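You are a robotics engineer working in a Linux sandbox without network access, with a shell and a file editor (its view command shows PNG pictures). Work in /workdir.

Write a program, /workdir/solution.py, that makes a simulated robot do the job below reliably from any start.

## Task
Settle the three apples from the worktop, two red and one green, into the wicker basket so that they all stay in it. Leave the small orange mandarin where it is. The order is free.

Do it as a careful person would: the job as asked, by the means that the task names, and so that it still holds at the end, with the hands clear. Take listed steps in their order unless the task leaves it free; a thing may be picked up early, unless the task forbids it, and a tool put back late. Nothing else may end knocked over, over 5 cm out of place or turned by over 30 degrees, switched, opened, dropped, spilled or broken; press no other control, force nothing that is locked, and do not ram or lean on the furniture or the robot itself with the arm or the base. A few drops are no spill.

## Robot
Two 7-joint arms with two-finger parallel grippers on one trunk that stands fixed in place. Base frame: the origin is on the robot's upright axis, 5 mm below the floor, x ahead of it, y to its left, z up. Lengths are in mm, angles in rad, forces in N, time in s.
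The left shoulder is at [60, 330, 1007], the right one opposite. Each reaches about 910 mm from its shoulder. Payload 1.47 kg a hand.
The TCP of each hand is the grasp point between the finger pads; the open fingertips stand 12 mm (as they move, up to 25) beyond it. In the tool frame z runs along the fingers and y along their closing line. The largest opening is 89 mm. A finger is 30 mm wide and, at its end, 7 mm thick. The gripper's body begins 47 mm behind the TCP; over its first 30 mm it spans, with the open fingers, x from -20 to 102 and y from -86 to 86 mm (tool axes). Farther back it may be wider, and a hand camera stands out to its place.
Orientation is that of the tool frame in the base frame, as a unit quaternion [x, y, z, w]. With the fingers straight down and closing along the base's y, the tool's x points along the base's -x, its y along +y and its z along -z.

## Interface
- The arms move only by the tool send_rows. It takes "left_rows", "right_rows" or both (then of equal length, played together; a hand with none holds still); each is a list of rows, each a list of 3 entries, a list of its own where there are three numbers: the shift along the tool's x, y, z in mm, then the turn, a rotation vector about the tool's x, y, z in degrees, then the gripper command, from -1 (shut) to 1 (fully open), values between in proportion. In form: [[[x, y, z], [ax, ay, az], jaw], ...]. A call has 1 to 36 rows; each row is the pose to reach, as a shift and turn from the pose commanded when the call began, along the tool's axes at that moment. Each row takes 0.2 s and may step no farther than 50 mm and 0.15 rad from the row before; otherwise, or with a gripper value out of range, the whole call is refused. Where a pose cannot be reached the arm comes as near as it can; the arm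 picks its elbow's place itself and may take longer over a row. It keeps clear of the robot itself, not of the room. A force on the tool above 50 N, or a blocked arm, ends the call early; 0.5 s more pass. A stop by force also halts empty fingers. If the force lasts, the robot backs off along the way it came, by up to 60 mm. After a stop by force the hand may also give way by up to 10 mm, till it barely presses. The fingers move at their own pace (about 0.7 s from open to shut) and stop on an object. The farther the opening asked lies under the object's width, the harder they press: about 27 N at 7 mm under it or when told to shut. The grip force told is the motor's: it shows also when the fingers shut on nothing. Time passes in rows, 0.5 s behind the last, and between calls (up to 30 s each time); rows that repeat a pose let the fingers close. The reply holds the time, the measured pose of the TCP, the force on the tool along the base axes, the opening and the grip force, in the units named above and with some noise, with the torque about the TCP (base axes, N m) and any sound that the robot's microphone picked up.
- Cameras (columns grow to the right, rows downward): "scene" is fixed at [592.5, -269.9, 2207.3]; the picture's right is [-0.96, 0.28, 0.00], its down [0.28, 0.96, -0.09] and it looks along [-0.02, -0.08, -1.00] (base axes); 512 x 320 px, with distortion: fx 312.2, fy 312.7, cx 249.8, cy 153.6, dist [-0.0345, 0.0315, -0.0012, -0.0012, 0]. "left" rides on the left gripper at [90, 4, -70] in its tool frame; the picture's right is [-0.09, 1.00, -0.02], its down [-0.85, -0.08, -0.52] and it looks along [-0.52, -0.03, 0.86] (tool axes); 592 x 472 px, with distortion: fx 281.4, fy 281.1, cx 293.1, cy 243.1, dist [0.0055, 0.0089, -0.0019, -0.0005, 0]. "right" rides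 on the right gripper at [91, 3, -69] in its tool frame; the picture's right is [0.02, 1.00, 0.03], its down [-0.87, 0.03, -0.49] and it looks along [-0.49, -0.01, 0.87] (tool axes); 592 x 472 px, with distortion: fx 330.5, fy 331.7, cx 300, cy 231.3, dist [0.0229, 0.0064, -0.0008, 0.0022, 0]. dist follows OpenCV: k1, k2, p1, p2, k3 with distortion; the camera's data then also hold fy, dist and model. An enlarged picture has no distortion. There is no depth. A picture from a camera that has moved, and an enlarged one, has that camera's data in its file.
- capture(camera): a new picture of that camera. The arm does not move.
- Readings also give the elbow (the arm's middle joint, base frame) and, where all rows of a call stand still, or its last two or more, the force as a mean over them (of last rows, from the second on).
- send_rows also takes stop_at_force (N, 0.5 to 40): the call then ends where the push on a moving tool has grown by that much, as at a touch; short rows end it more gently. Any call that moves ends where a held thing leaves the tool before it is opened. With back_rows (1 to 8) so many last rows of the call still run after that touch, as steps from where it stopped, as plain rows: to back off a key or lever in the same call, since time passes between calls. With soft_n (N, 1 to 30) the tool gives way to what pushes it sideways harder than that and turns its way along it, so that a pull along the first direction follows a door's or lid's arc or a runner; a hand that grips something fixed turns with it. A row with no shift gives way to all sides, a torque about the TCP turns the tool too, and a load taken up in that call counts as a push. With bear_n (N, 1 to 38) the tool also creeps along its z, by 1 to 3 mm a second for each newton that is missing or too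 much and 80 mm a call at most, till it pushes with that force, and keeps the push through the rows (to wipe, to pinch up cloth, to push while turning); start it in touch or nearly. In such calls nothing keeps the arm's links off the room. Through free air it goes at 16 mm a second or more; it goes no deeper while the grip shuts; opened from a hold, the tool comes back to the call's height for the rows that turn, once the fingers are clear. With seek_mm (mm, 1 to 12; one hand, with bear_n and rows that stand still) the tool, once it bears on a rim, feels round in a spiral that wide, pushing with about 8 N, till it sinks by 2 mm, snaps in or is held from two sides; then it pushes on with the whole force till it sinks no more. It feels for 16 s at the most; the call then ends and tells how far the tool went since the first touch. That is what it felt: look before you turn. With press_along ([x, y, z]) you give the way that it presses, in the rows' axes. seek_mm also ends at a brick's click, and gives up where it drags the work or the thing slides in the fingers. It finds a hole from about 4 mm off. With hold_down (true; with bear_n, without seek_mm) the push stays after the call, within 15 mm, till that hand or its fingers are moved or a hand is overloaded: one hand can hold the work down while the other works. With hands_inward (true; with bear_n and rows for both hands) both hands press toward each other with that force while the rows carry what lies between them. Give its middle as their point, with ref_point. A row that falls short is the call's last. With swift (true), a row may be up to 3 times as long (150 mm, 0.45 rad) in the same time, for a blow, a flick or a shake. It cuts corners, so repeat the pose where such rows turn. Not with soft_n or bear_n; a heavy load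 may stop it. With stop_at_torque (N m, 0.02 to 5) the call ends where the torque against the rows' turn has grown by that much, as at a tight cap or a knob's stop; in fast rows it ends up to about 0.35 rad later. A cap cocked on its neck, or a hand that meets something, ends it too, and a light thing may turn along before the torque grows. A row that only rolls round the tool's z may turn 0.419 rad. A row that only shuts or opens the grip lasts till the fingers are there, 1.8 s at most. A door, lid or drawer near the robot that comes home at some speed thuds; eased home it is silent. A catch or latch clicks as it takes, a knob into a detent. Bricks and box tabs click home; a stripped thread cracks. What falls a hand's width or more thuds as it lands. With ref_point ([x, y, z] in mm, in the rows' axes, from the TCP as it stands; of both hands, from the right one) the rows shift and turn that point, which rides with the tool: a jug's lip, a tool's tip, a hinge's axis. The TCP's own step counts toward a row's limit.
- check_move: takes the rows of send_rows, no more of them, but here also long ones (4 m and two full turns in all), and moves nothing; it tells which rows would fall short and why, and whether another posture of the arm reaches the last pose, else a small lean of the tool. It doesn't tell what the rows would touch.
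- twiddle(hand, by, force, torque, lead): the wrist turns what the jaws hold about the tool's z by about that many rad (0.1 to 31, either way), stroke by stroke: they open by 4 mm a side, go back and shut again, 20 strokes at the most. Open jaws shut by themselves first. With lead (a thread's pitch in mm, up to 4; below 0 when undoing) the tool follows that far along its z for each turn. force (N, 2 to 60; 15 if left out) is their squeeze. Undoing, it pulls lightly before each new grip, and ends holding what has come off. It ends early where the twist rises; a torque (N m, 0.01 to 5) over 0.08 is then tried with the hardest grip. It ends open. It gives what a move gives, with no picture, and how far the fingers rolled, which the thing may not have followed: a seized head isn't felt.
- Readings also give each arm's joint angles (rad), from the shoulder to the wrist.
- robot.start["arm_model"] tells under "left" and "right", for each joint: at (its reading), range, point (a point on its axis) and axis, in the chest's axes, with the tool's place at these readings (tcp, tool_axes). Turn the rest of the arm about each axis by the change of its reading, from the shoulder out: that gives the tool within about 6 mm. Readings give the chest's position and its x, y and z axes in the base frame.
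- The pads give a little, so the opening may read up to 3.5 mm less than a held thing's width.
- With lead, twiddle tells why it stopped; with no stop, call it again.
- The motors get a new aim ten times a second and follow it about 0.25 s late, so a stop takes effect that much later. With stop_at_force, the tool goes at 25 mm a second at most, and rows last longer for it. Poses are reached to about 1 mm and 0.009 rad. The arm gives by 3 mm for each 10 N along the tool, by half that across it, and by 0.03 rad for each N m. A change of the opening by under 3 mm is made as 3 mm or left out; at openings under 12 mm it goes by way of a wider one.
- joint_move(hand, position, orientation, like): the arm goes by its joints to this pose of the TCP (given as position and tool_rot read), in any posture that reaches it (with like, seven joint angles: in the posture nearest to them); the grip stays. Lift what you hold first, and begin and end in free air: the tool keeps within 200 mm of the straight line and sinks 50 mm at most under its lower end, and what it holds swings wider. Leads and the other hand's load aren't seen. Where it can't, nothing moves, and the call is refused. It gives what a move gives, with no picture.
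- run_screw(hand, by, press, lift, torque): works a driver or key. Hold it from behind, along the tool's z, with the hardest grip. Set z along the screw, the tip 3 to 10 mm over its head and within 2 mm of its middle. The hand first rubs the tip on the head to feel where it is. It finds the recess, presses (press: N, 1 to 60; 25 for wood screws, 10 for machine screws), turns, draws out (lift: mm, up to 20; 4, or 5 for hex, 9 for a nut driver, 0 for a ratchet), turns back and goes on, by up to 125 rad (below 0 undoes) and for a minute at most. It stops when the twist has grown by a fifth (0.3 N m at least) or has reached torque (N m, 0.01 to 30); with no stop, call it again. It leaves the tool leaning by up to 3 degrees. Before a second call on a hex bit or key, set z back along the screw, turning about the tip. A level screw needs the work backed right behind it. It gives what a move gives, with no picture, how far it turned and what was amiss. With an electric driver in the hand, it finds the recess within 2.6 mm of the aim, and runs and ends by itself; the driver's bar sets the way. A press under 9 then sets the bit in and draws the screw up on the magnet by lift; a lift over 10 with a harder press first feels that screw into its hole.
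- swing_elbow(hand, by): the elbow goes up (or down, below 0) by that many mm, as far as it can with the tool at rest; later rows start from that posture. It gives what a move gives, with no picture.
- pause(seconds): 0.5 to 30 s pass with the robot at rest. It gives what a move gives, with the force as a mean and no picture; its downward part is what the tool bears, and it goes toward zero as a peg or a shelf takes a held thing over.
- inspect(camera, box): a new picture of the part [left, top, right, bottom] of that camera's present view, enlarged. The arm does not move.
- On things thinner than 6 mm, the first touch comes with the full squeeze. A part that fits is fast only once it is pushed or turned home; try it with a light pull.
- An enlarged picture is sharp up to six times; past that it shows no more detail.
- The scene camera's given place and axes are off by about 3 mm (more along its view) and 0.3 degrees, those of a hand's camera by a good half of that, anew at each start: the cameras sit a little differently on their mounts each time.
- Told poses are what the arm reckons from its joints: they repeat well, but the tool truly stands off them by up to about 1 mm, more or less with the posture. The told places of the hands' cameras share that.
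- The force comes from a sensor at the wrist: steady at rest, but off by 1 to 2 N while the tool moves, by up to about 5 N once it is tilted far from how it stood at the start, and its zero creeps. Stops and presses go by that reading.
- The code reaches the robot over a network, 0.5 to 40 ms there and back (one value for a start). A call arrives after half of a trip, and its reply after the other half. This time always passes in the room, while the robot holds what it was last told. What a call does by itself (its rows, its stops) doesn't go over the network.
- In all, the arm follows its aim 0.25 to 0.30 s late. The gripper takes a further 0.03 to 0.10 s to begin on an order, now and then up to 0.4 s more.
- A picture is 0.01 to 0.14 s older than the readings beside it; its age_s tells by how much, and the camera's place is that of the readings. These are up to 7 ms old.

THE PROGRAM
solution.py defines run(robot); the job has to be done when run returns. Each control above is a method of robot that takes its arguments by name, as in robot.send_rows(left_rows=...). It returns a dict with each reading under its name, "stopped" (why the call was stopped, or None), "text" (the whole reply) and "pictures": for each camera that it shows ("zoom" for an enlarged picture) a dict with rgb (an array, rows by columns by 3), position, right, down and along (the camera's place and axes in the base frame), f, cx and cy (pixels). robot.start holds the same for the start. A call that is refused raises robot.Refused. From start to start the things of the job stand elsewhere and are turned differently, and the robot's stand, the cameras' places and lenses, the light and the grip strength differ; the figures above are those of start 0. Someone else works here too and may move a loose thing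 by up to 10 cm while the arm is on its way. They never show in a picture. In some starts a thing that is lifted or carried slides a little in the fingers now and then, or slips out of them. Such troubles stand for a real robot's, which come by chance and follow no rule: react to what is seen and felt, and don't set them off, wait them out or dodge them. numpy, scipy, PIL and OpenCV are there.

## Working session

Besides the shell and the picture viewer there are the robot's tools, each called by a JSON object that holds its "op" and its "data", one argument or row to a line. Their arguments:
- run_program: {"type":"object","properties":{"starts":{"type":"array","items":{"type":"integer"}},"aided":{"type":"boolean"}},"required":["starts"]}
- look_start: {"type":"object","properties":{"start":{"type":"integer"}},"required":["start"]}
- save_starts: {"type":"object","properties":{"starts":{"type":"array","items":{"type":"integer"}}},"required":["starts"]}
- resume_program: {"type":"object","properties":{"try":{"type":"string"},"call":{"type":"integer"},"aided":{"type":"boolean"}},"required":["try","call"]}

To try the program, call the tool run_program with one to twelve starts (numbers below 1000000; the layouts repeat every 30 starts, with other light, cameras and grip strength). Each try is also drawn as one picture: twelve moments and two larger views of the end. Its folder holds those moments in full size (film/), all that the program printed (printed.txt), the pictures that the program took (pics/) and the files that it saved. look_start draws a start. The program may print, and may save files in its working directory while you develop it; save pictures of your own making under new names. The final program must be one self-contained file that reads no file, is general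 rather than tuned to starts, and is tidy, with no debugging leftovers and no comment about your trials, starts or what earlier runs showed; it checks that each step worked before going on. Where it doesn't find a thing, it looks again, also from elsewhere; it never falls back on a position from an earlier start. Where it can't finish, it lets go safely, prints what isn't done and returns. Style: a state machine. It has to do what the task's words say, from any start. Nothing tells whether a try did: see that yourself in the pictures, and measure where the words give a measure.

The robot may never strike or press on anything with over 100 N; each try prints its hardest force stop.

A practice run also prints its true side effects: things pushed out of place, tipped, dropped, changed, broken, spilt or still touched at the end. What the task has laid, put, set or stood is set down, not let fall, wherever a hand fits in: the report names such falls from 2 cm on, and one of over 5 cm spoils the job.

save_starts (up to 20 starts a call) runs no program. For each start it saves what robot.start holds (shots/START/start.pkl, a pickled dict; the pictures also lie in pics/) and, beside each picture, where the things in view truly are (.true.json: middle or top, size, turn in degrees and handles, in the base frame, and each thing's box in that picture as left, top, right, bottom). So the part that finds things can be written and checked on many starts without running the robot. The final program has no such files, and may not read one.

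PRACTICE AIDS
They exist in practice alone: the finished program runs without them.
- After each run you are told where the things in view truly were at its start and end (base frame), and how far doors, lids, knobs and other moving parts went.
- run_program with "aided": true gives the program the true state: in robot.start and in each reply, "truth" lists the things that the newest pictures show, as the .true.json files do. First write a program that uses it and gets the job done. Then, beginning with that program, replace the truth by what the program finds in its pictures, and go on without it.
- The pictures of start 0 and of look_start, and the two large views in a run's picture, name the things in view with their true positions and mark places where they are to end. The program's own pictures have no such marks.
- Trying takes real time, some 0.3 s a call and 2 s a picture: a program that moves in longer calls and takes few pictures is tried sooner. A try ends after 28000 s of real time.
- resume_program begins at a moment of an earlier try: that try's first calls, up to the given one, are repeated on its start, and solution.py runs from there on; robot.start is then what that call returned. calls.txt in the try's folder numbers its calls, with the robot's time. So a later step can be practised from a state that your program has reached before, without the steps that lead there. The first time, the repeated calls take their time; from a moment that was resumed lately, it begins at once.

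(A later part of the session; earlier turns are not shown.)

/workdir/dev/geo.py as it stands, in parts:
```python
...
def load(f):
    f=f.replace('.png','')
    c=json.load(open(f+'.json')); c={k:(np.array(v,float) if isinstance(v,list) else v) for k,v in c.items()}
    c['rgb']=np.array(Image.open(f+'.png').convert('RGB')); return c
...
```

View /workdir/pics/a.png

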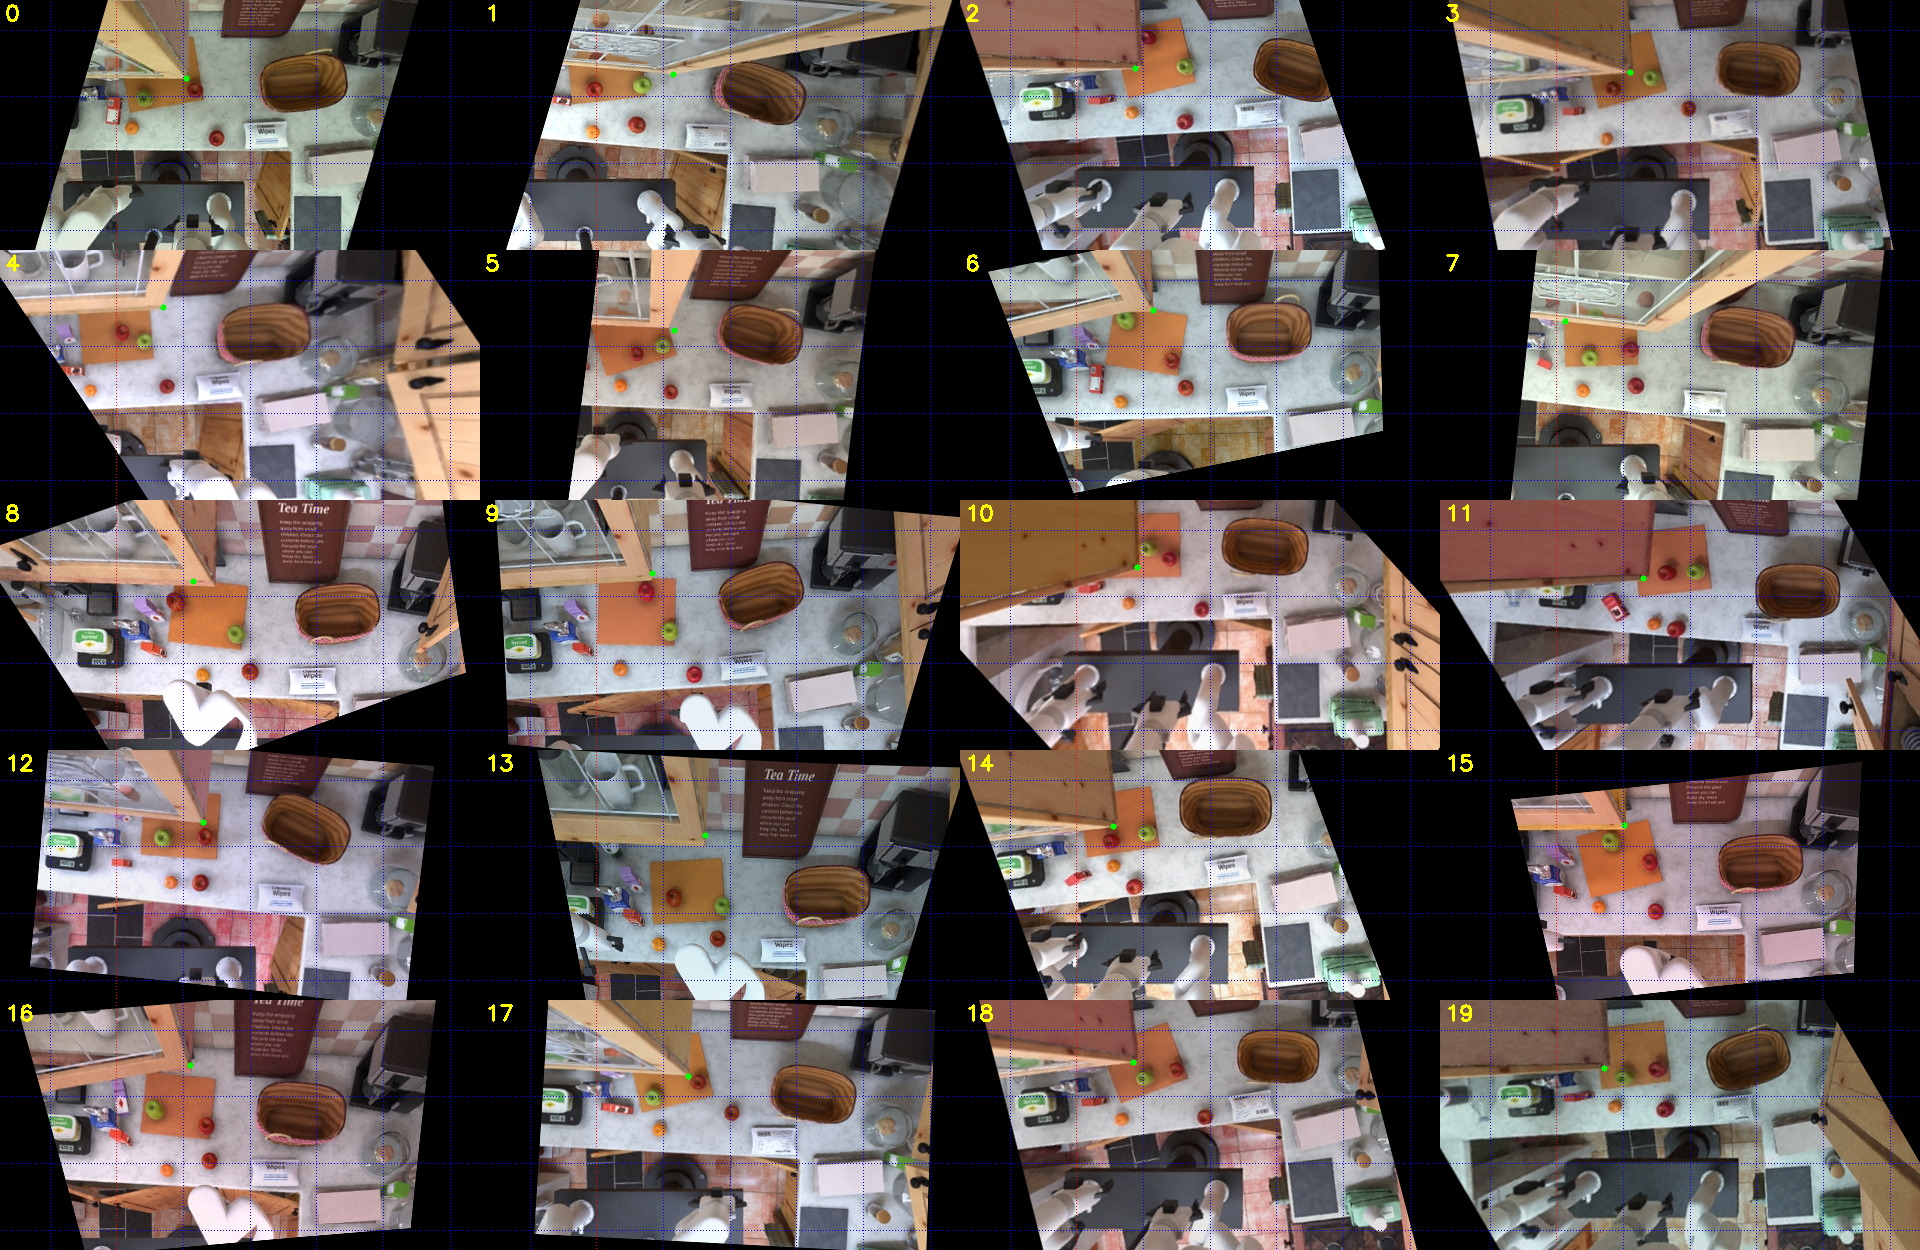

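```bash
cd /workdir/dev; cat > p0_head.py <<'E'
"""Set the three apples down in the wicker basket and leave the mandarin alone.

The right arm does the work, guided by its hand camera. The file holds, in this
order: the shapes of things, what is found in pictures, the choice of hand
poses, the arm's moves, and the state machine. Lengths are in mm, base frame.
"""
from collections import Counter
from dataclasses import dataclass, field, replace
from enum import Enum, auto
from itertools import combinations, product

import cv2
import numpy as np
from scipy.optimize import least_squares
from scipy.sparse.csgraph import dijkstra
from scipy.spatial.transform import Rotation

WANTED = Counter(red=2, green=1)
UP = np.array([0.0, 0.0, 1.0])

# Fruit. The radii are those of the outline seen from above at a slant.
RADIUS = {"red": 35.5, "green": 35.5, "orange": 28.0}
MIDDLE = {"red": 32.0, "green": 32.0, "orange": 22.0}
APPLE_BOUND = 38.0
APPLE_WIDTHS = (55.0, 83.0)

# Kitchen. The usual worktop height only seeds the measurement of the real one.
USUAL_WORKTOP = 910.0
WORK_AREA = ((300.0, 1000.0), (-1000.0, 300.0))
CUPBOARD_FRONT, CUPBOARD_END, CUPBOARD_HEADROOM = 625.0, -345.0, 375.0
DOOR_HEADROOM, DOOR_SWING = 425.0, 0.45
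LOW_CLUTTER = 55.0

# Right arm.
SHOULDER = np.array([60.0, -330.0, 1007.0])
UPPER_ARM, FOREARM, FOREARM_KINK = 297.7, 351.2, 0.2225
WRIST_BEHIND, WRIST_ASIDE = 247.0, 76.0
FULL_OPENING = 88.8
STAND_OFF = 110.0
CARRY_HEIGHT = 270.0


def unit(vectors):
    return vectors / np.linalg.norm(vectors, axis=-1, keepdims=True)


def shortfall(value, wanted):
    return np.maximum(0.0, wanted - value)


E
cat > p1_things.py <<'E'
# ---------------------------------------------------------------- things

@dataclass(eq=False)
class Fruit:
    colour: str
    centre: np.ndarray
    sightings: list = field(default_factory=list)


@dataclass
class Basket:
    """A tapered tub on a superellipse, with a handle loop on one long side."""
    x: float
    y: float
    rim_z: float
    yaw: float
    scale: float = 1.0
    handle_sides: tuple = (1, -1)

    POWER = 3.2
    RIM_HEIGHT, FLOOR_HEIGHT, WALL = 143.0, 8.0, 10.0
    LINING_EDGE = np.array([166.5, 107.0])
    INSIDE_AT_RIM = np.array([160.0, 100.0])
    INSIDE_AT_FLOOR = np.array([120.0, 78.0])
    HANDLE_MIDDLE, HANDLE_RADIUS = np.array([-76.0, -112.0, 141.0]), 49.0

    @property
    def foot(self):
        return np.array([self.x, self.y, self.rim_z - self.RIM_HEIGHT * self.scale])

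    @property
    def floor_z(self):
        return self.foot[2] + self.FLOOR_HEIGHT * self.scale

    @property
    def axes(self):
        cos, sin = np.cos(self.yaw), np.sin(self.yaw)
        return np.array([[cos, sin, 0.0], [-sin, cos, 0.0], UP])

    def to_base(self, local):
        return self.foot + self.scale * np.asarray(local) @ self.axes

    def to_local(self, points):
        return (points - self.foot) @ self.axes.T / self.scale

    def beyond_wall(self, local):
        """How far local points lie outward of the wall's inner face."""
        rise = np.clip((local[..., 2:] - self.FLOOR_HEIGHT) / (self.RIM_HEIGHT - self.FLOOR_HEIGHT), 0, 1)
        half = self.INSIDE_AT_FLOOR + rise * (self.INSIDE_AT_RIM - self.INSIDE_AT_FLOOR)
        share = np.abs(local[..., :2]) / half + 1e-6
        steep = share ** (self.POWER - 1)
        total = (steep * share).sum(-1)
        size = total ** (1 / self.POWER)
        return (size - 1) * total / (size * np.linalg.norm(steep / half, axis=-1))

    def holds(self, point):
        local = self.to_local(point)
        return self.beyond_wall(local) < 0 and local[2] < self.RIM_HEIGHT

    def distance(self, points):
        """Distance from points to the wall or the handle."""
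        local = self.to_local(points)
        half_wall = self.WALL / 2
        above = np.maximum(0, local[..., 2] - self.RIM_HEIGHT)
        gap = np.hypot(self.beyond_wall(local) - half_wall, above) - half_wall
        for side in self.handle_sides:
            off = local - self.HANDLE_MIDDLE * [side, side, 1]
            outside_loop = np.maximum(0, np.hypot(off[..., 0], off[..., 2]) - self.HANDLE_RADIUS)
            gap = np.minimum(gap, np.hypot(outside_loop, off[..., 1]) - self.WALL)
        return gap * self.scale


E
cat > p3_plan.py <<'E'
# ---------------------------------------------------------------- hand poses

def mirrored(spheres):
    return np.array(sorted({(x, side * y, z, r) for x, y, z, r in spheres for side in (1, -1)}), float)


# The open hand as spheres (x, y, z, radius) in the tool frame.
HAND = mirrored([
    (9, 48, 7, 7), (-9, 48, 7, 7), (8, 50, -8, 8), (-8, 50, -8, 8),         # fingers
    (7, 52, -24, 10), (-7, 52, -24, 10), (0, 55, -38, 14),
    (0, 70, -53, 10), (0, 78, -68, 10), (0, 63, -78, 10),                   # knuckles
    (0, 0, -70, 25), (0, 30, -70, 25), (0, 22, -100, 33), (0, 12, -135, 39),  # body
    (-45, 7, -91, 14), (-45, 7, -109, 14),
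    (95, 0, -81, 21), (70, 0, -100, 10), (50, 0, -114, 10),                 # camera
    (0, 0, -172, 43), (0, 0, -215, 43), (0, 0, -252, 43)])                  # last link


@dataclass
class Pose:
    """Place and axes (as columns) of the tool; both may hold many poses at once."""
    place: np.ndarray
    axes: np.ndarray

    def __getitem__(self, index):
        return Pose(self.place[index], self.axes[index])

    def shifted(self, shift):
        return Pose(self.place + shift, self.axes)

    def backed(self, distance):
        return self.shifted(-np.asarray(distance)[..., None] * self.axes[..., 2])

    def to_base(self, points):
        return self.place[..., None, :] + points @ np.swapaxes(self.axes, -1, -2)

    def turn_to(self, other):
        return Rotation.from_matrix(self.axes.T @ other.axes).as_rotvec()

    def towards(self, other, shares):
        turns = Rotation.from_rotvec(np.outer(shares, self.turn_to(other))).as_matrix()
        return Pose(self.place + np.outer(shares, other.place - self.place), self.axes @ turns)


def hand_pose(place, lean, swing=0.0, roll=0.0):
    """Fingers down and leaning away from the shoulder, camera on the far side.

    swing turns the way of the lean and roll turns the tool about its own z (degrees).
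    """
    place = np.asarray(place, float)
    out = place - SHOULDER
    heading = np.degrees(np.arctan2(out[..., 1], out[..., 0])) + swing
    angles = np.stack(np.broadcast_arrays(heading, 180.0 - lean, 180.0 + roll), -1)
    return Pose(place, Rotation.from_euler("ZYZ", angles, degrees=True).as_matrix())


def choices(*ranges):
    """Every combination of the ranges, as one array for each."""
    return np.array(list(product(*ranges)), float).T


def arm_shape(poses):
    """Wrist point and forearm direction of the arm with its elbow up."""
    along = poses.axes[..., 2]
    forearm = unit((poses.place - SHOULDER) * [1, 1, 0])
    for _ in range(3):
        aside = unit(forearm - (forearm * along).sum(-1, keepdims=True) * along)
        wrist = poses.place - WRIST_BEHIND * along - WRIST_ASIDE * aside
        out = wrist - SHOULDER
        span = np.linalg.norm(out, axis=-1, keepdims=True)
        at_wrist = np.arccos(np.clip((FOREARM ** 2 + span ** 2 - UPPER_ARM ** 2) / (2 * FOREARM * span), -1, 1))
        pitch = np.arcsin(out[..., 2:] / span) - at_wrist - FOREARM_KINK
        forearm = unit(out * [1, 1, 0]) * np.cos(pitch) + UP * np.sin(pitch)
    return wrist, forearm


@dataclass
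class Room:
    """What the arm has to keep clear of, and the cost of poses among it."""
    worktop: float
    basket: Basket = None
    fruit: list = field(default_factory=list)

    TOO_COSTLY = 1000.0

    def cupboard_distance(self, points):
        """Distance to the space that the wall cupboard and its door may take up."""
        x, y, height = points[..., 0], points[..., 1], points[..., 2] - self.worktop
        end = max(CUPBOARD_END, self.basket.y + 235) if self.basket else CUPBOARD_END
        door_front = CUPBOARD_FRONT - DOOR_SWING * np.maximum(0, y - end)
        body = np.hypot(shortfall(x, CUPBOARD_FRONT), shortfall(height, CUPBOARD_HEADROOM))
        door = np.hypot(shortfall(x, door_front), shortfall(height, DOOR_HEADROOM))
        return np.hypot(np.minimum(body, door), shortfall(y, end))

    def thing_distance(self, points):
        gap = self.basket.distance(points) if self.basket else np.full(points.shape[:-1], np.inf)
        for fruit in self.fruit:
            gap = np.minimum(gap, np.linalg.norm(points - fruit.centre, axis=-1) - RADIUS[fruit.colour] - 2)
        return gap

    def cost(self, poses, margin, ground, holding=False):
        """Zero for easy poses with room to spare, TOO_COSTLY or more for impossible ones."""
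        hand = poses.to_base(HAND[:, :3])
        wrist, forearm = arm_shape(poses)
        arm = wrist[..., None, :] - np.array([[0], [100], [200], [300]]) * forearm[..., None, :]
        things = (self.thing_distance(hand) - HAND[:, 3]).min(-1)
        things = np.minimum(things, self.thing_distance(wrist) - 65)
        if holding:
            things = np.minimum(things, self.thing_distance(poses.place) - APPLE_BOUND)
        cupboard = np.minimum((self.cupboard_distance(hand) - HAND[:, 3]).min(-1),
                              self.cupboard_distance(arm).min(-1) - 55)
        over_ground = (hand[..., 2] - HAND[:, 3]).min(-1) - ground
        spare_reach = UPPER_ARM + FOREARM - 6 - np.linalg.norm(wrist - SHOULDER, axis=-1)
        spare_bend = np.degrees(np.arccos((forearm * poses.axes[..., 2]).sum(-1))) - 14
        total = 0.0
        for spare, wanted, weight in ((things, margin, 100), (cupboard, 20, 100), (over_ground, 8, 50),
                                      (spare_reach, 20, 30), (spare_bend, 22, 40)):
            total = total + weight * (shortfall(spare, wanted) / wanted) ** 2 + self.TOO_COSTLY * (spare < 0)
        return total

    def travel_cost(self, poses, holding):
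        return self.cost(poses, 25, self.worktop + LOW_CLUTTER, holding)

    def route(self, start, goal, holding):
        """The poses of a short, clear way from start to goal."""
        x, y, height = choices((450, 550), (-100, -250, -400, -550), (140, CARRY_HEIGHT))
        nodes = [start, goal, *hand_pose(np.c_[x, y, self.worktop + height], 28)]
        for end in (start, goal):
            inward = unit((SHOULDER - end.place) * [1, 1, 0])
            nodes += [end.shifted(60 * UP), end.shifted(140 * UP), end.shifted(100 * inward + 20 * UP)]
        costs = np.zeros((len(nodes), len(nodes)))
        for (i, a), (j, b) in combinations(enumerate(nodes), 2):
            length = np.linalg.norm(b.place - a.place) + 100 * np.linalg.norm(a.turn_to(b))
            between = a.towards(b, np.linspace(0, 1, 3 + int(length / 25)))
            costs[i, j] = 30 + length + self.travel_cost(between, holding).sum()
            if (i, j) == (0, 1) and costs[i, j] < length + 60:
                return [goal]
        following = dijkstra(costs, directed=False, indices=1, return_predecessors=True)[1]
        way = [following[0]]
        while way[-1] != 1:
            way.append(following[way[-1]])
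        return [nodes[i] for i in way]

    def viewpoint(self, target, swing=0.0, holding=False):
        """A pose from which the hand camera looks steeply down on target, clear of the fingers."""
        heights = (CARRY_HEIGHT, CARRY_HEIGHT + 20) if holding else (200, 240, 280, 320)
        height, lean, turn = choices(heights, range(30, 71, 5), (swing, swing / 2, 0))
        poses = hand_pose(np.tile(target, (len(lean), 1)), lean, turn)
        sight = poses.axes @ CLEAR_SIGHT
        camera = poses.axes @ HAND_CAMERA
        distance = (target[2] - self.worktop - height - camera[:, 2]) / sight[:, 2]
        poses = poses.shifted(-distance[:, None] * sight - camera)
        cramped = shortfall(np.linalg.norm((poses.place - SHOULDER)[:, :2], axis=1), 340)
        cost = self.travel_cost(poses, holding) + np.abs(lean - 38) + 0.3 * np.abs(turn - swing) + cramped
        return poses[np.argmin(cost + (0.1 if holding else -0.1) * height)]

    def grasp(self, centre, views, present=None, failed=()):
        """The best pose round an apple at centre, or None if the hand can't get there."""
        lean, swing, roll = choices(range(0, 57, 8), range(-90, 91, 15), range(-90, 91, 30))
        keep = (np.abs(swing - roll) <= 105) & ((lean > 0) | (roll == 0))
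        lean, swing, roll = lean[keep], swing[keep], roll[keep]
        poses = hand_pose(np.tile(centre, (len(lean), 1)), lean, swing, roll)
        ground = centre[2] - MIDDLE["red"]
        cost = np.max([self.cost(poses.backed(back), 20, ground) for back in np.linspace(0, STAND_OFF, 5)], 0)
        cost += 0.25 * np.abs(lean - 16) + 0.1 * np.abs(swing) + 0.2 * np.abs(roll)
        low_parts = HAND[HAND[:, 2] > -95, :3]
        for widening in (1.1, 1.35):
            points = poses.to_base(low_parts * [widening, widening, 1])
            cost += 3.0 * (~np.any([view.sees_past(points) for view in views], 0)).sum(-1)
        if present is not None:
            cost += 15 * (np.linalg.norm(present.turn_to(poses), axis=1) > 0.1)
        for pose in failed:
            cost += 150 * shortfall(np.linalg.norm(pose.turn_to(poses), axis=1), 0.7)
        return poses[np.argmin(cost)] if cost.min() < self.TOO_COSTLY else None

    def set_down(self, stem, more_to_come, failed=()):
        """Poses over and in the basket for setting the held apple down, or None.

        stem is the apple's upward direction in the tool frame.
        """
        basket = self.basket
        u, v, lean, roll = choices(range(-84, 85, 12), range(-36, 37, 12), range(0, 41, 8), range(-90, 91, 15))
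        places = basket.to_base(np.c_[u, v, np.full(len(u), basket.FLOOR_HEIGHT)]) + MIDDLE["red"] * UP
        fits = self.thing_distance(places) > APPLE_BOUND
        if not fits.any():
            return None
        poses = hand_pose(places[fits], lean[fits], 0.0, roll[fits])
        tipped = np.degrees(np.arccos(np.clip((poses.axes @ stem)[:, 2], -1, 1)))
        liking = 0.4 * tipped + 0.03 * np.abs(roll[fits]) - 0.8 * more_to_come * np.abs(u[fits])
        for place in failed:
            liking += 4 * shortfall(np.linalg.norm((poses.place - place)[:, :2], axis=1), 50)
        cost = self.cost(poses, 18, basket.floor_z, holding=True)
        best = np.tile(np.argsort(cost + liking)[:150], 2)
        poses, cost, liking = poses[best], cost[best], liking[best]
        way_up = poses.axes[..., 2] / poses.axes[:, 2:, 2]
        way_up[:len(best) // 2] = UP
        rise = self.worktop + CARRY_HEIGHT - poses.place[0, 2]
        for lift in np.linspace(0, rise, 12)[1:]:
            cost = np.maximum(cost, self.cost(poses.shifted(lift * way_up), 18, basket.floor_z, holding=True))
        pick = np.argmin(cost + liking)
        return (poses.shifted(rise * way_up)[pick], poses[pick]) if cost[pick] < self.TOO_COSTLY else None


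E
python3 - <<'E'
s=open('p0_head.py').read()
s=s.replace("STAND_OFF = 110.0\n","HAND_CAMERA = np.array([90.0, 0.0, -70.0])\nCLEAR_SIGHT = np.array([-0.35, 0.0, 0.937])\nSTAND_OFF = 110.0\n")
open('p0_head.py','w').write(s)
E
cat > tplan.py <<'E'
import json,time
exec(open('p0_head.py').read()+open('p1_things.py').read()+open('p3_plan.py').read())
def truth(s):
    th={}
    for c in ['scene','left','right']:
        for t in json.load(open(f'/workdir/shots/{s}/pics/000_{c}.true.json'))['things']: th[(t['name'],tuple(t['centre']))]=t
    return list(th.values())
class V:
    def sees_past(s,p): return np.ones(p.shape[:-1],bool)
def desc(p):
    z=p.axes[:,2];return f"lean {np.degrees(np.arccos(-z[2])):.0f} head {np.degrees(np.arctan2(p.axes[1,0],p.axes[0,0])):.0f}"
def info(r,p,hold):
    h=p.to_base(HAND[:,:3]);w,f=arm_shape(p)
    return f"clr {(r.thing_distance(h)-HAND[:,3]).min():.0f}"+(f"/{(r.thing_distance(p.place)-38).min():.0f}" if hold else f" cup {(r.cupboard_distance(h)-HAND[:,3]).min():.0f}")+f" reach {np.linalg.norm(w-SHOULDER,axis=-1).max():.0f} j6 {np.degrees(np.arccos((f*p.axes[...,2]).sum(-1))).min():.0f}"
for s in range(20):
    T=truth(s);b=[t for t in T if t['name']=='wicker basket'][0];sc=b['size'][0]/335;yw=np.radians(b['yaw']);z=b['foot_top_z'][0]
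    B=Basket(b['centre'][0]-6*np.sin(yw),b['centre'][1]+6*np.cos(yw),z+143*sc,yw,sc,(1,))
    ap=sorted([Fruit('red',np.array(t['centre'])) for t in T if t['name']=='apple'],key=lambda f:np.linalg.norm(f.centre-SHOULDER))
    ot=[Fruit('orange',np.array(t['centre'])) for t in T if t['name']=='mandarin'];ins=[]
    for i,a in enumerate(ap):
        r=Room(z,B,ap[i+1:]+ot+ins);t0=time.time()
        g=r.grasp(a.centre,[V()]);t1=time.time()
        if g is None: print(s,'NO GRASP',a.centre);continue
        vp=r.viewpoint(B.foot+100*UP,holding=True)
        w=r.route(g.backed(110),vp,True);t2=time.time()
        wc=max(r.travel_cost(p.towards(q,np.linspace(0,1,30)),True).max() for p,q in zip([g.backed(110)]+w,w))
        sd=r.set_down(g.axes.T@UP,i<2);t3=time.time()
        if sd is None: print(s,'NO PLACE');continue
        sh=np.linspace(0,1,30)
        print(s,a.centre[:2],desc(g),info(r,g.towards(g.backed(110),sh),0),'| via',len(w)-1,round(wc),'|',B.to_local(sd[1].place)[:2].round(),desc(sd[1]),info(r,sd[0].towards(sd[1],sh),1),f'{t1-t0:.1f} {t2-t1:.1f} {t3-t2:.1f}')
        ins.append(Fruit('red',sd[1].place))
E
python3 tplan.py
```

```text
0 [ 427. -311.] lean 16 head 3 clr 134 cup 187 reach 327 j6 41 | via 0 0 | [ 48. -12.] lean 16 head -40 clr 16/44 reach 606 j6 50 0.0 0.0 0.2
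0 [ 636. -217.] lean 24 head -4 clr 106 cup 49 reach 451 j6 32 | via 0 0 | [-60. -12.] lean 24 head -31 clr 11/29 reach 591 j6 43 0.0 0.0 0.1
0 NO PLACE
1 [ 475. -213.] lean 16 head 16 clr 91 cup 154 reach 373 j6 39 | via 0 0 | [60. 12.] lean 16 head 24 clr 15/30 reach 621 j6 52 0.0 0.0 0.1
1 [ 648. -237.] lean 24 head 9 clr 104 cup 57 reach 454 j6 31 | via 0 7 | [-72. -12.] lean 8 head -57 clr 4/18 reach 642 j6 60 0.0 0.0 0.1
1 NO PLACE
2 [ 454. -182.] lean 16 head 21 clr 149 cup 168 reach 356 j6 37 | via 0 0 | [60. 24.] lean 24 head -49 clr 8/28 reach 601 j6 45 0.0 0.0 0.1
2 NO PLACE
2 NO PLACE
3 [ 548. -367.] lean 16 head -4 clr 106 cup 121 reach 411 j6 38 | via 0 15 | [-60.  -0.] lean 16 head -38 clr 2/19 reach 639 j6 55 0.0 0.2 0.1
3 [ 683. -209.] lean 24 head 11 clr 72 cup 24 reach 486 j6 33 | via 0 4 | [72. 12.] lean 24 head -15 clr 1/19 reach 621 j6 50 0.0 0.0 0.1
3 NO PLACE
4 NO PLACE
4 NO PLACE
4 NO PLACE
5 [ 438. -257.] lean 16 head 11 clr 113 cup 180 reach 334 j6 39 | via 0 0 | [ 60. -12.] lean 16 head -51 clr 12/30 reach 617 j6 51 0.0 0.0 0.1
5 [ 608. -105.] lean 24 head -8 clr 30 cup 29 reach 471 j6 37 | via 0 0 | [-60. -12.] lean 16 head 32 clr 12/30 reach 632 j6 54 0.0 0.0 0.1
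5 NO PLACE
6 [ 550. -281.] lean 16 head 6 clr 61 cup 114 reach 408 j6 36 | via 0 0 | [ 36. -24.] lean 24 head -36 clr 12/34 reach 615 j6 48 0.0 0.0 0.1
6 [ 667. -221.] lean 24 head -5 clr 182 cup 26 reach 471 j6 32 | via 0 0 | [-72. -24.] lean 32 head -27 clr 2/18 reach 630 j6 42 0.0 0.0 0.1
6 NO PLACE
7 NO PLACE
7 NO PLACE
7 NO PLACE
8 [ 454. -330.] lean 16 head 0 clr 85 cup 166 reach 341 j6 38 | via 0 0 | [-48.   0.] lean 16 head -28 clr 7/24 reach 614 j6 51 0.0 0.0 0.1
8 NO PLACE
8 NO PLACE
9 [ 434. -281.] lean 16 head 7 clr 119 cup 182 reach 333 j6 40 | via 0 0 | [-48.  -0.] lean 16 head -15 clr 7/24 reach 617 j6 51 0.0 0.0 0.1
9 NO PLACE
9 NO PLACE
10 [ 457. -304.] lean 16 head 4 clr 158 cup 166 reach 334 j6 36 | via 0 2 | [60. 12.] lean 24 head -25 clr 4/28 reach 605 j6 46 0.0 0.0 0.1
10 NO PLACE
10 NO PLACE
11 [ 416. -167.] lean 16 head 25 clr 30 cup 181 reach 333 j6 37 | via 0 0 | [-60.  -0.] lean 8 head -47 clr 13/32 reach 632 j6 58 0.0 0.0 0.1
11 [ 676. -258.] lean 24 head -8 clr 27 cup 27 reach 473 j6 32 | via 0 0 | [72. 12.] lean 16 head 50 clr 9/20 reach 638 j6 55 0.0 0.0 0.1
11 NO PLACE
12 [ 489. -209.] lean 16 head 16 clr 105 cup 144 reach 382 j6 38 | via 0 0 | [60.  0.] lean 16 head 1 clr 8/31 reach 642 j6 56 0.0 0.0 0.1
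12 [ 682. -230.] lean 24 head 9 clr 79 cup 28 reach 483 j6 33 | via 0 22 | [-36.  -0.] lean 16 head 9 clr 5/20 reach 642 j6 56 0.0 0.1 0.1
12 NO PLACE
13 [ 450. -334.] lean 16 head -1 clr 67 cup 170 reach 331 j6 37 | via 0 0 | [-60.  12.] lean 16 head -51 clr 7/33 reach 609 j6 49 0.0 0.0 0.1
13 NO PLACE
13 NO PLACE
14 [406. -40.] lean 16 head 40 clr 80 cup 188 reach 374 j6 35 | via 1 3 | [60.  0.] lean 16 head 1 clr 12/36 reach 634 j6 54 0.0 0.2 0.1
14 NO PLACE
14 NO PLACE
15 [ 472. -238.] lean 16 head 13 clr 118 cup 154 reach 366 j6 39 | via 0 0 | [-60.  12.] lean 16 head -41 clr 6/31 reach 607 j6 50 0.0 0.0 0.1
15 NO PLACE
15 NO PLACE
16 [ 507. -235.] lean 16 head 12 clr 70 cup 134 reach 382 j6 36 | via 1 0 | [60.  0.] lean 16 head 17 clr 14/34 reach 627 j6 53 0.0 0.1 0.1
16 [ 658. -223.] lean 24 head 40 clr 107 cup 34 reach 481 j6 38 | via 1 0 | [-60. -24.] lean 8 head -35 clr 3/21 reach 637 j6 59 0.0 0.1 0.1
16 NO PLACE
17 [ 548. -407.] lean 16 head -9 clr 94 cup 132 reach 413 j6 37 | via 0 12 | [48. -0.] lean 16 head -39 clr 12/36 reach 637 j6 55 0.0 0.1 0.1
17 [615. -76.] lean 24 head 10 clr 100 cup 29 reach 468 j6 33 | via 0 0 | [-60.  12.] lean 16 head -46 clr 4/29 reach 612 j6 50 0.0 0.0 0.1
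17 NO PLACE
18 [ 481. -307.] lean 16 head 3 clr 153 cup 150 reach 355 j6 36 | via 0 0 | [60. 12.] lean 24 head -27 clr 5/28 reach 626 j6 52 0.0 0.0 0.1
18 NO PLACE
18 NO PLACE
19 [ 491. -162.] lean 16 head 21 clr 92 cup 136 reach 391 j6 37 | via 0 0 | [ 48. -12.] lean 16 head -30 clr 16/44 reach 612 j6 50 0.0 0.0 0.1
19 [ 671. -129.] lean 24 head 18 clr 54 cup 19 reach 494 j6 33 | via 0 0 | [-60. -12.] lean 24 head -22 clr 11/29 reach 596 j6 44 0.0 0.0 0.1
19 NO PLACE
```

```bash
cd /workdir/dev; python3 - <<'E'
s=open('p3_plan.py').read()
i=s.index("    def set_down(")
s=s[:i]+'''    def ways_in(self, spots, stem):
        """For each spot in the basket a few ways to it: spot numbers, entry poses, end poses, costs."""
        basket = self.basket
        lean, swing, heading = choices(range(8, 41, 8), (-30, -15, 0, 15), range(-90, 91, 15))
        roll = swing - heading
        ends = hand_pose(np.repeat(spots[:, None], len(lean), 1), lean, swing, roll)
        tipped = np.degrees(np.arccos(np.clip((ends.axes @ stem)[..., 2], -1, 1)))
        dislike = 0.4 * tipped + 0.03 * np.abs(roll) + 0.1 * np.abs(swing)
        cost = self.cost(ends, BASKET_MARGIN, basket.floor_z, holding=True)
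        style = np.argsort(cost + dislike, axis=1)[:, :12]
        spot, style = np.repeat(np.arange(len(spots)), style.shape[1]), style.ravel()
        ends, cost, dislike = ends[spot, style], cost[spot, style], dislike[spot, style]

        rise = basket.rim_z + APPLE_BOUND + 25 - spots[0, 2]
        slant = ends.axes[..., 2] / ends.axes[:, 2:, 2] - UP
        across = unit(np.cross(UP, slant))
        entries, costs = [], []
        for slope, extra_lean in ((0.0, 0.0), (0.0, 0.2), (0.5, 0.1), (0.9, 0.0)):
            worst = cost
            for share in np.linspace(0, 1, 6)[1:]:
                turn = Rotation.from_rotvec(share * extra_lean * across).as_matrix()
                entry = Pose(ends.place + share * rise * (UP + slope * slant), turn @ ends.axes)
                worst = np.maximum(worst, self.cost(entry, BASKET_MARGIN, basket.floor_z, holding=True))
            entries.append(entry)
            costs.append(worst + 5 * extra_lean)
        entries = Pose(np.array([e.place for e in entries]), np.array([e.axes for e in entries]))
        return spot, entries[np.argmin(costs, 0), np.arange(len(spot))], ends, np.min(costs, 0) + dislike

    def set_down(self, stem, still_to_come, failed=()):
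        """Entry and end pose for the held apple that leave room for those still to come, or None.

        stem is the apple's upward direction in the tool frame.
        """
        basket = self.basket
        u, v = choices(range(-84, 85, 14), range(-42, 43, 14))
        spots = basket.to_base(np.c_[u, v, np.full(len(u), basket.FLOOR_HEIGHT)]) + MIDDLE["red"] * UP
        spots = spots[self.thing_distance(spots) > APPLE_BOUND]
        if not len(spots):
            return None
        spot, entries, ends, cost = self.ways_in(spots, stem)
        for place in failed:
            cost += 4 * shortfall(np.linalg.norm((ends.place - place)[:, :2], axis=1), 50)

        # hindrance[s, w]: what an apple lying at spot s adds to the cost of way w.
        low = np.vstack([HAND[HAND[:, 2] > -60], [0, 0, 0, APPLE_BOUND]])
        gaps = np.linalg.norm(ends.to_base(low[:, :3]) - spots[:, None, None], axis=-1) - low[:, 3] - APPLE_BOUND
        hindrance = 100 * (shortfall(gaps.min(-1), BASKET_MARGIN) / BASKET_MARGIN) ** 2
        later = np.zeros(len(spots))
        if still_to_come == 1:
            later = (cost + hindrance).min(1)
        elif still_to_come > 1:
            third = (cost + hindrance[:, None] + hindrance).min(2)
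            later = (cost + hindrance + third[:, spot]).min(1)
        pick = np.argmin(cost + np.minimum(later[spot], self.TOO_COSTLY / 2))
        return (entries[pick], ends[pick]) if cost[pick] < self.TOO_COSTLY else None


'''
open('p3_plan.py','w').write(s)
s=open('p0_head.py').read()
s=s.replace("CARRY_HEIGHT = 270.0\n","CARRY_HEIGHT = 270.0\nBASKET_MARGIN = 18.0\n")
open('p0_head.py','w').write(s)
E
sed -i 's/UP,i<2)/UP,2-i)/' tplan.py; python3 tplan.py
```

```text
Traceback (most recent call last):
  File "/workdir/dev/tplan.py", line 27, in <module>
    sd=r.set_down(g.axes.T@UP,2-i);t3=time.time()
  File "<string>", line 339, in set_down
  File "<string>", line 305, in ways_in
  File "<string>", line 178, in hand_pose
  File "scipy/spatial/transform/_rotation.pyx", line 1428, in scipy.spatial.transform._rotation.Rotation.from_euler
  File "scipy/spatial/transform/_rotation.pyx", line 541, in scipy.spatial.transform._rotation._format_angles
ValueError: Expected `angles` to be at most 2-dimensional with width equal to number of axes specified, got (87, 260, 3) for shape
```

```bash
cd /workdir/dev; python3 - <<'E'
s=open('p3_plan.py').read()
s=s.replace('''    return Pose(place, Rotation.from_euler("ZYZ", angles, degrees=True).as_matrix())
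''','''    axes = Rotation.from_euler("ZYZ", angles.reshape(-1, 3), degrees=True).as_matrix()
    return Pose(place, axes.reshape(*angles.shape, 3))
''')
open('p3_plan.py','w').write(s)
E
python3 tplan.py | cut -d'|' -f1,3 | sed 's/lean.*|//'
```

```text
0 [ 427. -311.]  [ 0. 14.] lean 8 head -29 clr 15/32 reach 627 j6 65 0.0 0.0 0.6
0 [ 636. -217.]  [-84. -14.] lean 24 head -63 clr 4/7 reach 623 j6 54 0.0 0.0 0.1
0 [601.   3.]  [84. -0.] lean 8 head -52 clr 2/8 reach 635 j6 61 0.0 0.0 0.1
1 [ 475. -213.]  [-0. 28.] lean 16 head 29 clr 6/16 reach 636 j6 53 0.0 0.0 0.5
1 [ 648. -237.]  [-70. -14.] lean 8 head -57 clr 6/4 reach 625 j6 60 0.0 0.0 0.1
1 [628. -28.]  [ 70. -14.] lean 8 head 21 clr 8/4 reach 636 j6 64 0.0 0.0 0.1
2 [ 454. -182.]  [ -0. -14.] lean 8 head 16 clr 16/32 reach 628 j6 68 0.0 0.0 0.5
2 [ 700. -188.]  [-84.   0.] lean 8 head -82 clr 3/8 reach 631 j6 69 0.0 0.2 0.1
2 [828. -20.]  [56. 42.] lean 32 head -35 clr 3/4 reach 639 j6 35 0.0 0.2 0.1
3 [ 548. -367.]  [-84.   0.] lean 8 head -66 clr 1/7 reach 635 j6 71 0.0 0.2 0.6
3 [ 683. -209.]  [ -0. -28.] lean 8 head 18 clr 0/11 reach 638 j6 72 0.0 0.0 0.3
3 [633. -36.]  [70. 14.] lean 24 head -31 clr 3/3 reach 616 j6 50 0.0 0.0 0.1
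4 [ 520. -224.]  [ 70. -14.] lean 16 head 33 clr 4/24 reach 641 j6 61 0.0 0.1 0.5
4 [ 724. -121.]  [-14. -28.] lean 8 head -22 clr 2/14 reach 627 j6 67 0.0 0.2 0.2
4 [761. -21.]  [-84.  14.] lean 8 head -90 clr 4/9 reach 636 j6 69 0.0 0.2 0.0
5 [ 438. -257.]  [  0. -42.] lean 32 head -39 clr 2/2 reach 599 j6 30 0.0 0.0 0.6
5 [ 608. -105.]  [-70.  14.] lean 8 head 29 clr 6/12 reach 640 j6 68 0.0 0.0 0.2
5 [ 646. -221.]  [70. 14.] lean 8 head -50 clr 5/12 reach 630 j6 63 0.0 0.0 0.1
6 [ 550. -281.]  [-70.  -0.] lean 32 head -24 clr 8/21 reach 627 j6 49 0.0 0.0 0.5
6 [ 667. -221.]  [ -0. -42.] lean 32 head 27 clr 4/3 reach 619 j6 41 0.0 0.0 0.2
6 [850. -17.]  [70.  0.] lean 16 head -49 clr 6/6 reach 624 j6 58 0.0 0.2 0.1
7 [ 472. -309.]  [70. 14.] lean 24 head 9 clr 4/22 reach 625 j6 53 0.0 0.0 0.5
7 [ 624. -286.]  [  0. -28.] lean 8 head -35 clr 3/7 reach 639 j6 71 0.0 0.1 0.2
7 [ 591. -116.]  [-84.  -0.] lean 8 head -73 clr 4/8 reach 631 j6 69 0.0 0.0 0.1
8 [ 454. -330.]  [-84.  -0.] lean 8 head -56 clr 1/6 reach 634 j6 63 0.0 0.0 0.5
8 [ 613. -273.]  [-0. 28.] lean 16 head -45 clr 2/8 reach 639 j6 60 0.0 0.0 0.3
8 [752. -15.]  [ 70. -14.] lean 16 head 40 clr 4/3 reach 635 j6 61 0.0 0.2 0.1
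9 [ 434. -281.]  [-84.  -0.] lean 8 head -42 clr 1/6 reach 636 j6 64 0.0 0.0 0.5
9 [ 617. -176.]  [-0. 28.] lean 16 head -32 clr 2/8 reach 642 j6 60 0.0 0.0 0.2
9 [784. -76.]  [ 70. -14.] lean 16 head 53 clr 4/4 reach 637 j6 61 0.0 0.0 0.1
10 [ 457. -304.]  [-84.  -0.] lean 8 head -74 clr 3/8 reach 642 j6 72 0.0 0.0 0.5
10 [ 687. -163.]  [  0. -28.] lean 8 head 24 clr 6/15 reach 642 j6 71 0.0 0.1 0.3
10 [735. -70.]  [56. 28.] lean 32 head -27 clr 5/4 reach 593 j6 36 0.0 0.2 0.1
11 [ 416. -167.]  [70.  0.] lean 8 head 49 clr 13/22 reach 634 j6 70 0.0 0.0 0.5
11 [ 676. -258.]  [-14. -28.] lean 8 head -36 clr 8/14 reach 627 j6 60 0.0 0.0 0.2
11 [ 671. -129.]  [-84.  14.] lean 8 head -104 clr 1/7 reach 621 j6 58 0.0 0.0 0.0
12 [ 489. -209.]  [-0. 42.] lean 32 head -10 clr 5/3 reach 630 j6 35 0.0 0.0 0.5
12 [ 682. -230.]  [-70. -14.] lean 8 head -65 clr 8/14 reach 635 j6 71 0.0 0.1 0.2
12 [679. -51.]  [ 70. -14.] lean 8 head 14 clr 9/14 reach 634 j6 70 0.0 0.0 0.1
13 [ 450. -334.]  [ 28. -28.] lean 8 head -28 clr 8/23 reach 643 j6 72 0.0 0.0 0.5
13 [ 595. -358.]  [-28.  28.] lean 8 head -127 clr 6/5 reach 642 j6 72 0.0 0.0 0.2
13 NO PLACE
14 [406. -40.]  [84. -0.] lean 16 head 58 clr 7/10 reach 623 j6 57 0.0 0.2 0.6
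14 [646. -97.]  [ -0. -14.] lean 8 head -40 clr 13/16 reach 622 j6 66 0.0 0.2 0.3
14 [608.  62.]  [-84.  14.] lean 8 head -92 clr 3/10 reach 638 j6 69 0.0 0.2 0.1
15 [ 472. -238.]  [ 84. -14.] lean 16 head 53 clr 1/7 reach 640 j6 64 0.0 0.0 0.5
15 [ 687. -214.]  [14. 28.] lean 16 head -121 clr 3/5 reach 637 j6 62 0.0 0.0 0.3
15 [781. -41.]  [-70.  -0.] lean 16 head -41 clr 9/12 reach 610 j6 49 0.0 0.0 0.1
16 [ 507. -235.]  [ -0. -14.] lean 8 head -10 clr 12/34 reach 637 j6 63 0.0 0.1 0.5
16 [ 658. -223.]  [-84.  14.] lean 8 head -107 clr 4/9 reach 640 j6 64 0.0 0.1 0.1
16 [730.   5.]  [84.  0.] lean 8 head 59 clr 6/9 reach 642 j6 72 0.0 0.2 0.0
17 [ 548. -407.]  [-84.   0.] lean 8 head -74 clr 1/6 reach 629 j6 63 0.0 0.1 0.5
17 [615. -76.]  [-0. 28.] lean 16 head -65 clr 3/9 reach 625 j6 57 0.0 0.0 0.3
17 [ 679. -267.]  [ 70. -14.] lean 8 head 20 clr 4/3 reach 636 j6 71 0.0 0.0 0.1
18 [ 481. -307.]  [70. 28.] lean 32 head 22 clr 0/16 reach 619 j6 41 0.0 0.0 0.5
18 [ 693. -181.]  [ -0. -14.] lean 16 head -39 clr 4/4 reach 628 j6 60 0.0 0.0 0.3
18 NO PLACE
19 [ 491. -162.]  [-84. -14.] lean 32 head -53 clr 7/8 reach 592 j6 43 0.0 0.0 0.5
19 [ 671. -129.]  [-14.  28.] lean 8 head -6 clr 7/6 reach 641 j6 68 0.0 0.0 0.3
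19 [637.  20.]  [70. -0.] lean 8 head -44 clr 7/13 reach 628 j6 62 0.0 0.0 0.1
```

```bash
cd /workdir/dev; python3 - <<'E'
s=open('p3_plan.py').read()
s=s.replace('''    def cost(self, poses, margin, ground, holding=False):
        """Zero for easy poses with room to spare, TOO_COSTLY or more for impossible ones."""''','''    def cost(self, poses, margin, ground, load=0.0):
        """Zero for easy poses with room to spare, TOO_COSTLY or more for impossible ones.

        load is the radius to keep clear round a held apple.
        """''')
s=s.replace('''        if holding:
            things = np.minimum(things, self.thing_distance(poses.place) - APPLE_BOUND)''','''        if load:
            things = np.minimum(things, self.thing_distance(poses.place) - load)''')
s=s.replace("((things, margin, 100),","((things + MODEL_SLACK, margin + MODEL_SLACK, 150),")
s=s.replace("self.worktop + LOW_CLUTTER, holding)","self.worktop + LOW_CLUTTER, holding * APPLE_BOUND)")
s=s.replace("self.cost(ends, BASKET_MARGIN, basket.floor_z, holding=True)","self.cost(ends, BASKET_MARGIN, basket.floor_z, APPLE_NESTED)")
s=s.replace("self.cost(entry, BASKET_MARGIN, basket.floor_z, holding=True)","self.cost(entry, BASKET_MARGIN, basket.floor_z, load)")
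s=s.replace("                worst = np.maximum(worst,","                load = APPLE_NESTED if share < 0.5 else APPLE_BOUND\n                worst = np.maximum(worst,")
s=s.replace("[0, 0, 0, APPLE_BOUND]","[0, 0, 0, APPLE_NESTED]")
s=s.replace("hindrance = 100 * (shortfall(gaps.min(-1), BASKET_MARGIN) / BASKET_MARGIN) ** 2\n","hindrance = 100 * (shortfall(gaps.min(-1), BASKET_MARGIN) / BASKET_MARGIN) ** 2\n        hindrance += self.TOO_COSTLY * (gaps[..., -1] < APPLE_BOUND - APPLE_NESTED)\n")
open('p3_plan.py','w').write(s)
s=open('p0_head.py').read()
s=s.replace("BASKET_MARGIN = 18.0\n","BASKET_MARGIN = 18.0\nMODEL_SLACK = 5.0\n").replace("APPLE_BOUND = 38.0\n","APPLE_BOUND = 38.0\nAPPLE_NESTED = 30.0\n")
open('p0_head.py','w').write(s)
E
python3 tplan.py | cut -d'|' -f1,3 | sed 's/\[.*|//' | cut -c1-66 | paste - - - 
```

```text
0  [  0. -28.] lean 24 head -28 clr 13/18 reach 624 j6 42 0.0 0.0 	0  [-84. -14.] lean 32 head -63 clr 7/8 reach 640 j6 42 0.0 0.0 0.	0  [70.  0.] lean 16 head -39 clr 10/0 reach 606 j6 49 0.0 0.0 0.1
1  [-0. 28.] lean 16 head 29 clr 6/16 reach 636 j6 53 0.0 0.0 0.5	1  [-70. -14.] lean 8 head -57 clr 7/4 reach 627 j6 61 0.0 0.0 0.1	1  [ 70. -14.] lean 8 head 21 clr 8/4 reach 636 j6 64 0.0 0.0 0.1
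2  [ 70. -14.] lean 16 head 11 clr 7/22 reach 639 j6 60 0.0 0.0 0.	2  [ 0. 28.] lean 16 head 33 clr 7/6 reach 637 j6 61 0.0 0.2 0.2	2  [-70.   0.] lean 8 head -68 clr 9/0 reach 632 j6 69 0.0 0.2 0.1
3  [-84.  14.] lean 16 head -81 clr -1/7 reach 611 j6 56 0.0 0.2 0	3  [-14. -28.] lean 8 head 19 clr 3/4 reach 643 j6 72 0.0 0.0 0.3	3  [56. 14.] lean 24 head -31 clr 6/4 reach 617 j6 51 0.0 0.0 0.1
4  [ 70. -14.] lean 16 head 33 clr 4/24 reach 641 j6 61 0.0 0.2 0.	4  [-14. -28.] lean 8 head -22 clr 2/14 reach 627 j6 67 0.0 0.2 0.	4  [-84.  14.] lean 8 head -90 clr 4/9 reach 636 j6 69 0.0 0.2 0.0
5  [-56.  14.] lean 8 head 16 clr 13/34 reach 630 j6 66 0.0 0.0 0.	5  [  0. -42.] lean 32 head 8 clr 8/2 reach 599 j6 30 0.0 0.0 0.2	5  [56. 14.] lean 8 head -51 clr 12/2 reach 629 j6 62 0.0 0.0 0.1
6  [-56.  14.] lean 24 head -25 clr 4/26 reach 641 j6 59 0.0 0.0 0	6  [ -0. -42.] lean 32 head 27 clr 4/0 reach 619 j6 41 0.0 0.0 0.2	6  [70.  0.] lean 16 head -49 clr 6/6 reach 624 j6 58 0.0 0.2 0.1
7  [-70.   0.] lean 8 head -59 clr 12/22 reach 638 j6 71 0.0 0.0 0	7  [ 14. -28.] lean 8 head 24 clr 3/14 reach 641 j6 72 0.0 0.1 0.2	7  [70. 28.] lean 24 head -39 clr -0/0 reach 636 j6 56 0.0 0.0 0.0
8  [-84.  -0.] lean 8 head -56 clr 1/6 reach 634 j6 63 0.0 0.0 0.5	8  [-0. 14.] lean 16 head -45 clr 11/6 reach 633 j6 61 0.0 0.0 0.3	8  [ 70. -28.] lean 16 head 38 clr 3/3 reach 643 j6 64 0.0 0.2 0.0
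9  [-84.  -0.] lean 8 head -42 clr 1/6 reach 636 j6 64 0.0 0.0 0.5	9  [-0. 14.] lean 16 head -32 clr 12/6 reach 635 j6 62 0.0 0.0 0.2	9  [ 70. -28.] lean 16 head 51 clr 3/4 reach 640 j6 65 0.0 0.0 0.0
10  [56. 28.] lean 24 head 23 clr 9/27 reach 621 j6 51 0.0 0.0 0.5	10  [  0. -28.] lean 8 head -36 clr 5/6 reach 642 j6 71 0.0 0.2 0.	10  [-84.  -0.] lean 8 head -74 clr 3/8 reach 642 j6 72 0.0 0.2 0.
11  [-0. 14.] lean 8 head -125 clr 16/32 reach 623 j6 64 0.0 0.0 0	11  [-70. -14.] lean 8 head -47 clr 7/1 reach 606 j6 56 0.0 0.0 0.	11  [ 70. -14.] lean 8 head 34 clr 8/1 reach 640 j6 67 0.0 0.0 0.1
12  [-0. 28.] lean 32 head -10 clr 14/17 reach 618 j6 33 0.0 0.0 0	12  [-70. -14.] lean 8 head -65 clr 8/6 reach 635 j6 71 0.0 0.1 0.	12  [ 70. -14.] lean 8 head 14 clr 9/6 reach 634 j6 70 0.0 0.0 0.1
13  [56. 28.] lean 24 head -119 clr -1/27 reach 639 j6 58 0.0 0.0 	13  [  0. -28.] lean 8 head -27 clr 10/5 reach 634 j6 69 0.0 0.0 0	13  [-70.  14.] lean 8 head -110 clr 6/8 reach 642 j6 64 0.0 0.0 0
14  [70. 14.] lean 16 head 61 clr 12/25 reach 632 j6 59 0.0 0.2 0.	14  [ -0. -14.] lean 8 head -40 clr 13/6 reach 622 j6 66 0.0 0.2 0	14  [-84.  14.] lean 8 head -92 clr 3/10 reach 638 j6 69 0.0 0.2 0
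15  [70. 14.] lean 16 head 56 clr 8/21 reach 639 j6 62 0.0 0.0 0.5	15  [  0. -28.] lean 8 head -16 clr 5/5 reach 631 j6 67 0.0 0.0 0.	15  [-70.  14.] lean 8 head -100 clr 4/5 reach 638 j6 64 0.0 0.0 0
16  [ 0. 14.] lean 8 head 51 clr 19/34 reach 628 j6 68 0.0 0.2 0.5	16  [-70. -14.] lean 8 head -49 clr 7/3 reach 640 j6 62 0.0 0.2 0.	16  [ 70. -14.] lean 8 head 29 clr 9/3 reach 641 j6 67 0.0 0.2 0.1
17  [-84.   0.] lean 8 head -74 clr 1/6 reach 629 j6 63 0.0 0.2 0.	17  [-0. 14.] lean 8 head -65 clr 14/6 reach 630 j6 70 0.0 0.0 0.3	17  [ 70. -28.] lean 8 head 19 clr 2/3 reach 637 j6 71 0.0 0.0 0.0
18  [70. 28.] lean 32 head 22 clr 0/16 reach 619 j6 41 0.0 0.0 0.5	18  [ -0. -14.] lean 16 head -39 clr 4/4 reach 628 j6 60 0.0 0.0 0	18  [-84.  14.] lean 16 head -78 clr -1/6 reach 625 j6 59 0.0 0.0 
19  [70. 14.] lean 8 head -29 clr 6/22 reach 637 j6 61 0.0 0.0 0.5	19  [ -0. -28.] lean 24 head -19 clr 12/6 reach 630 j6 43 0.0 0.0 	19  [-84. -14.] lean 32 head -53 clr 7/2 reach 592 j6 43 0.0 0.0 0
```

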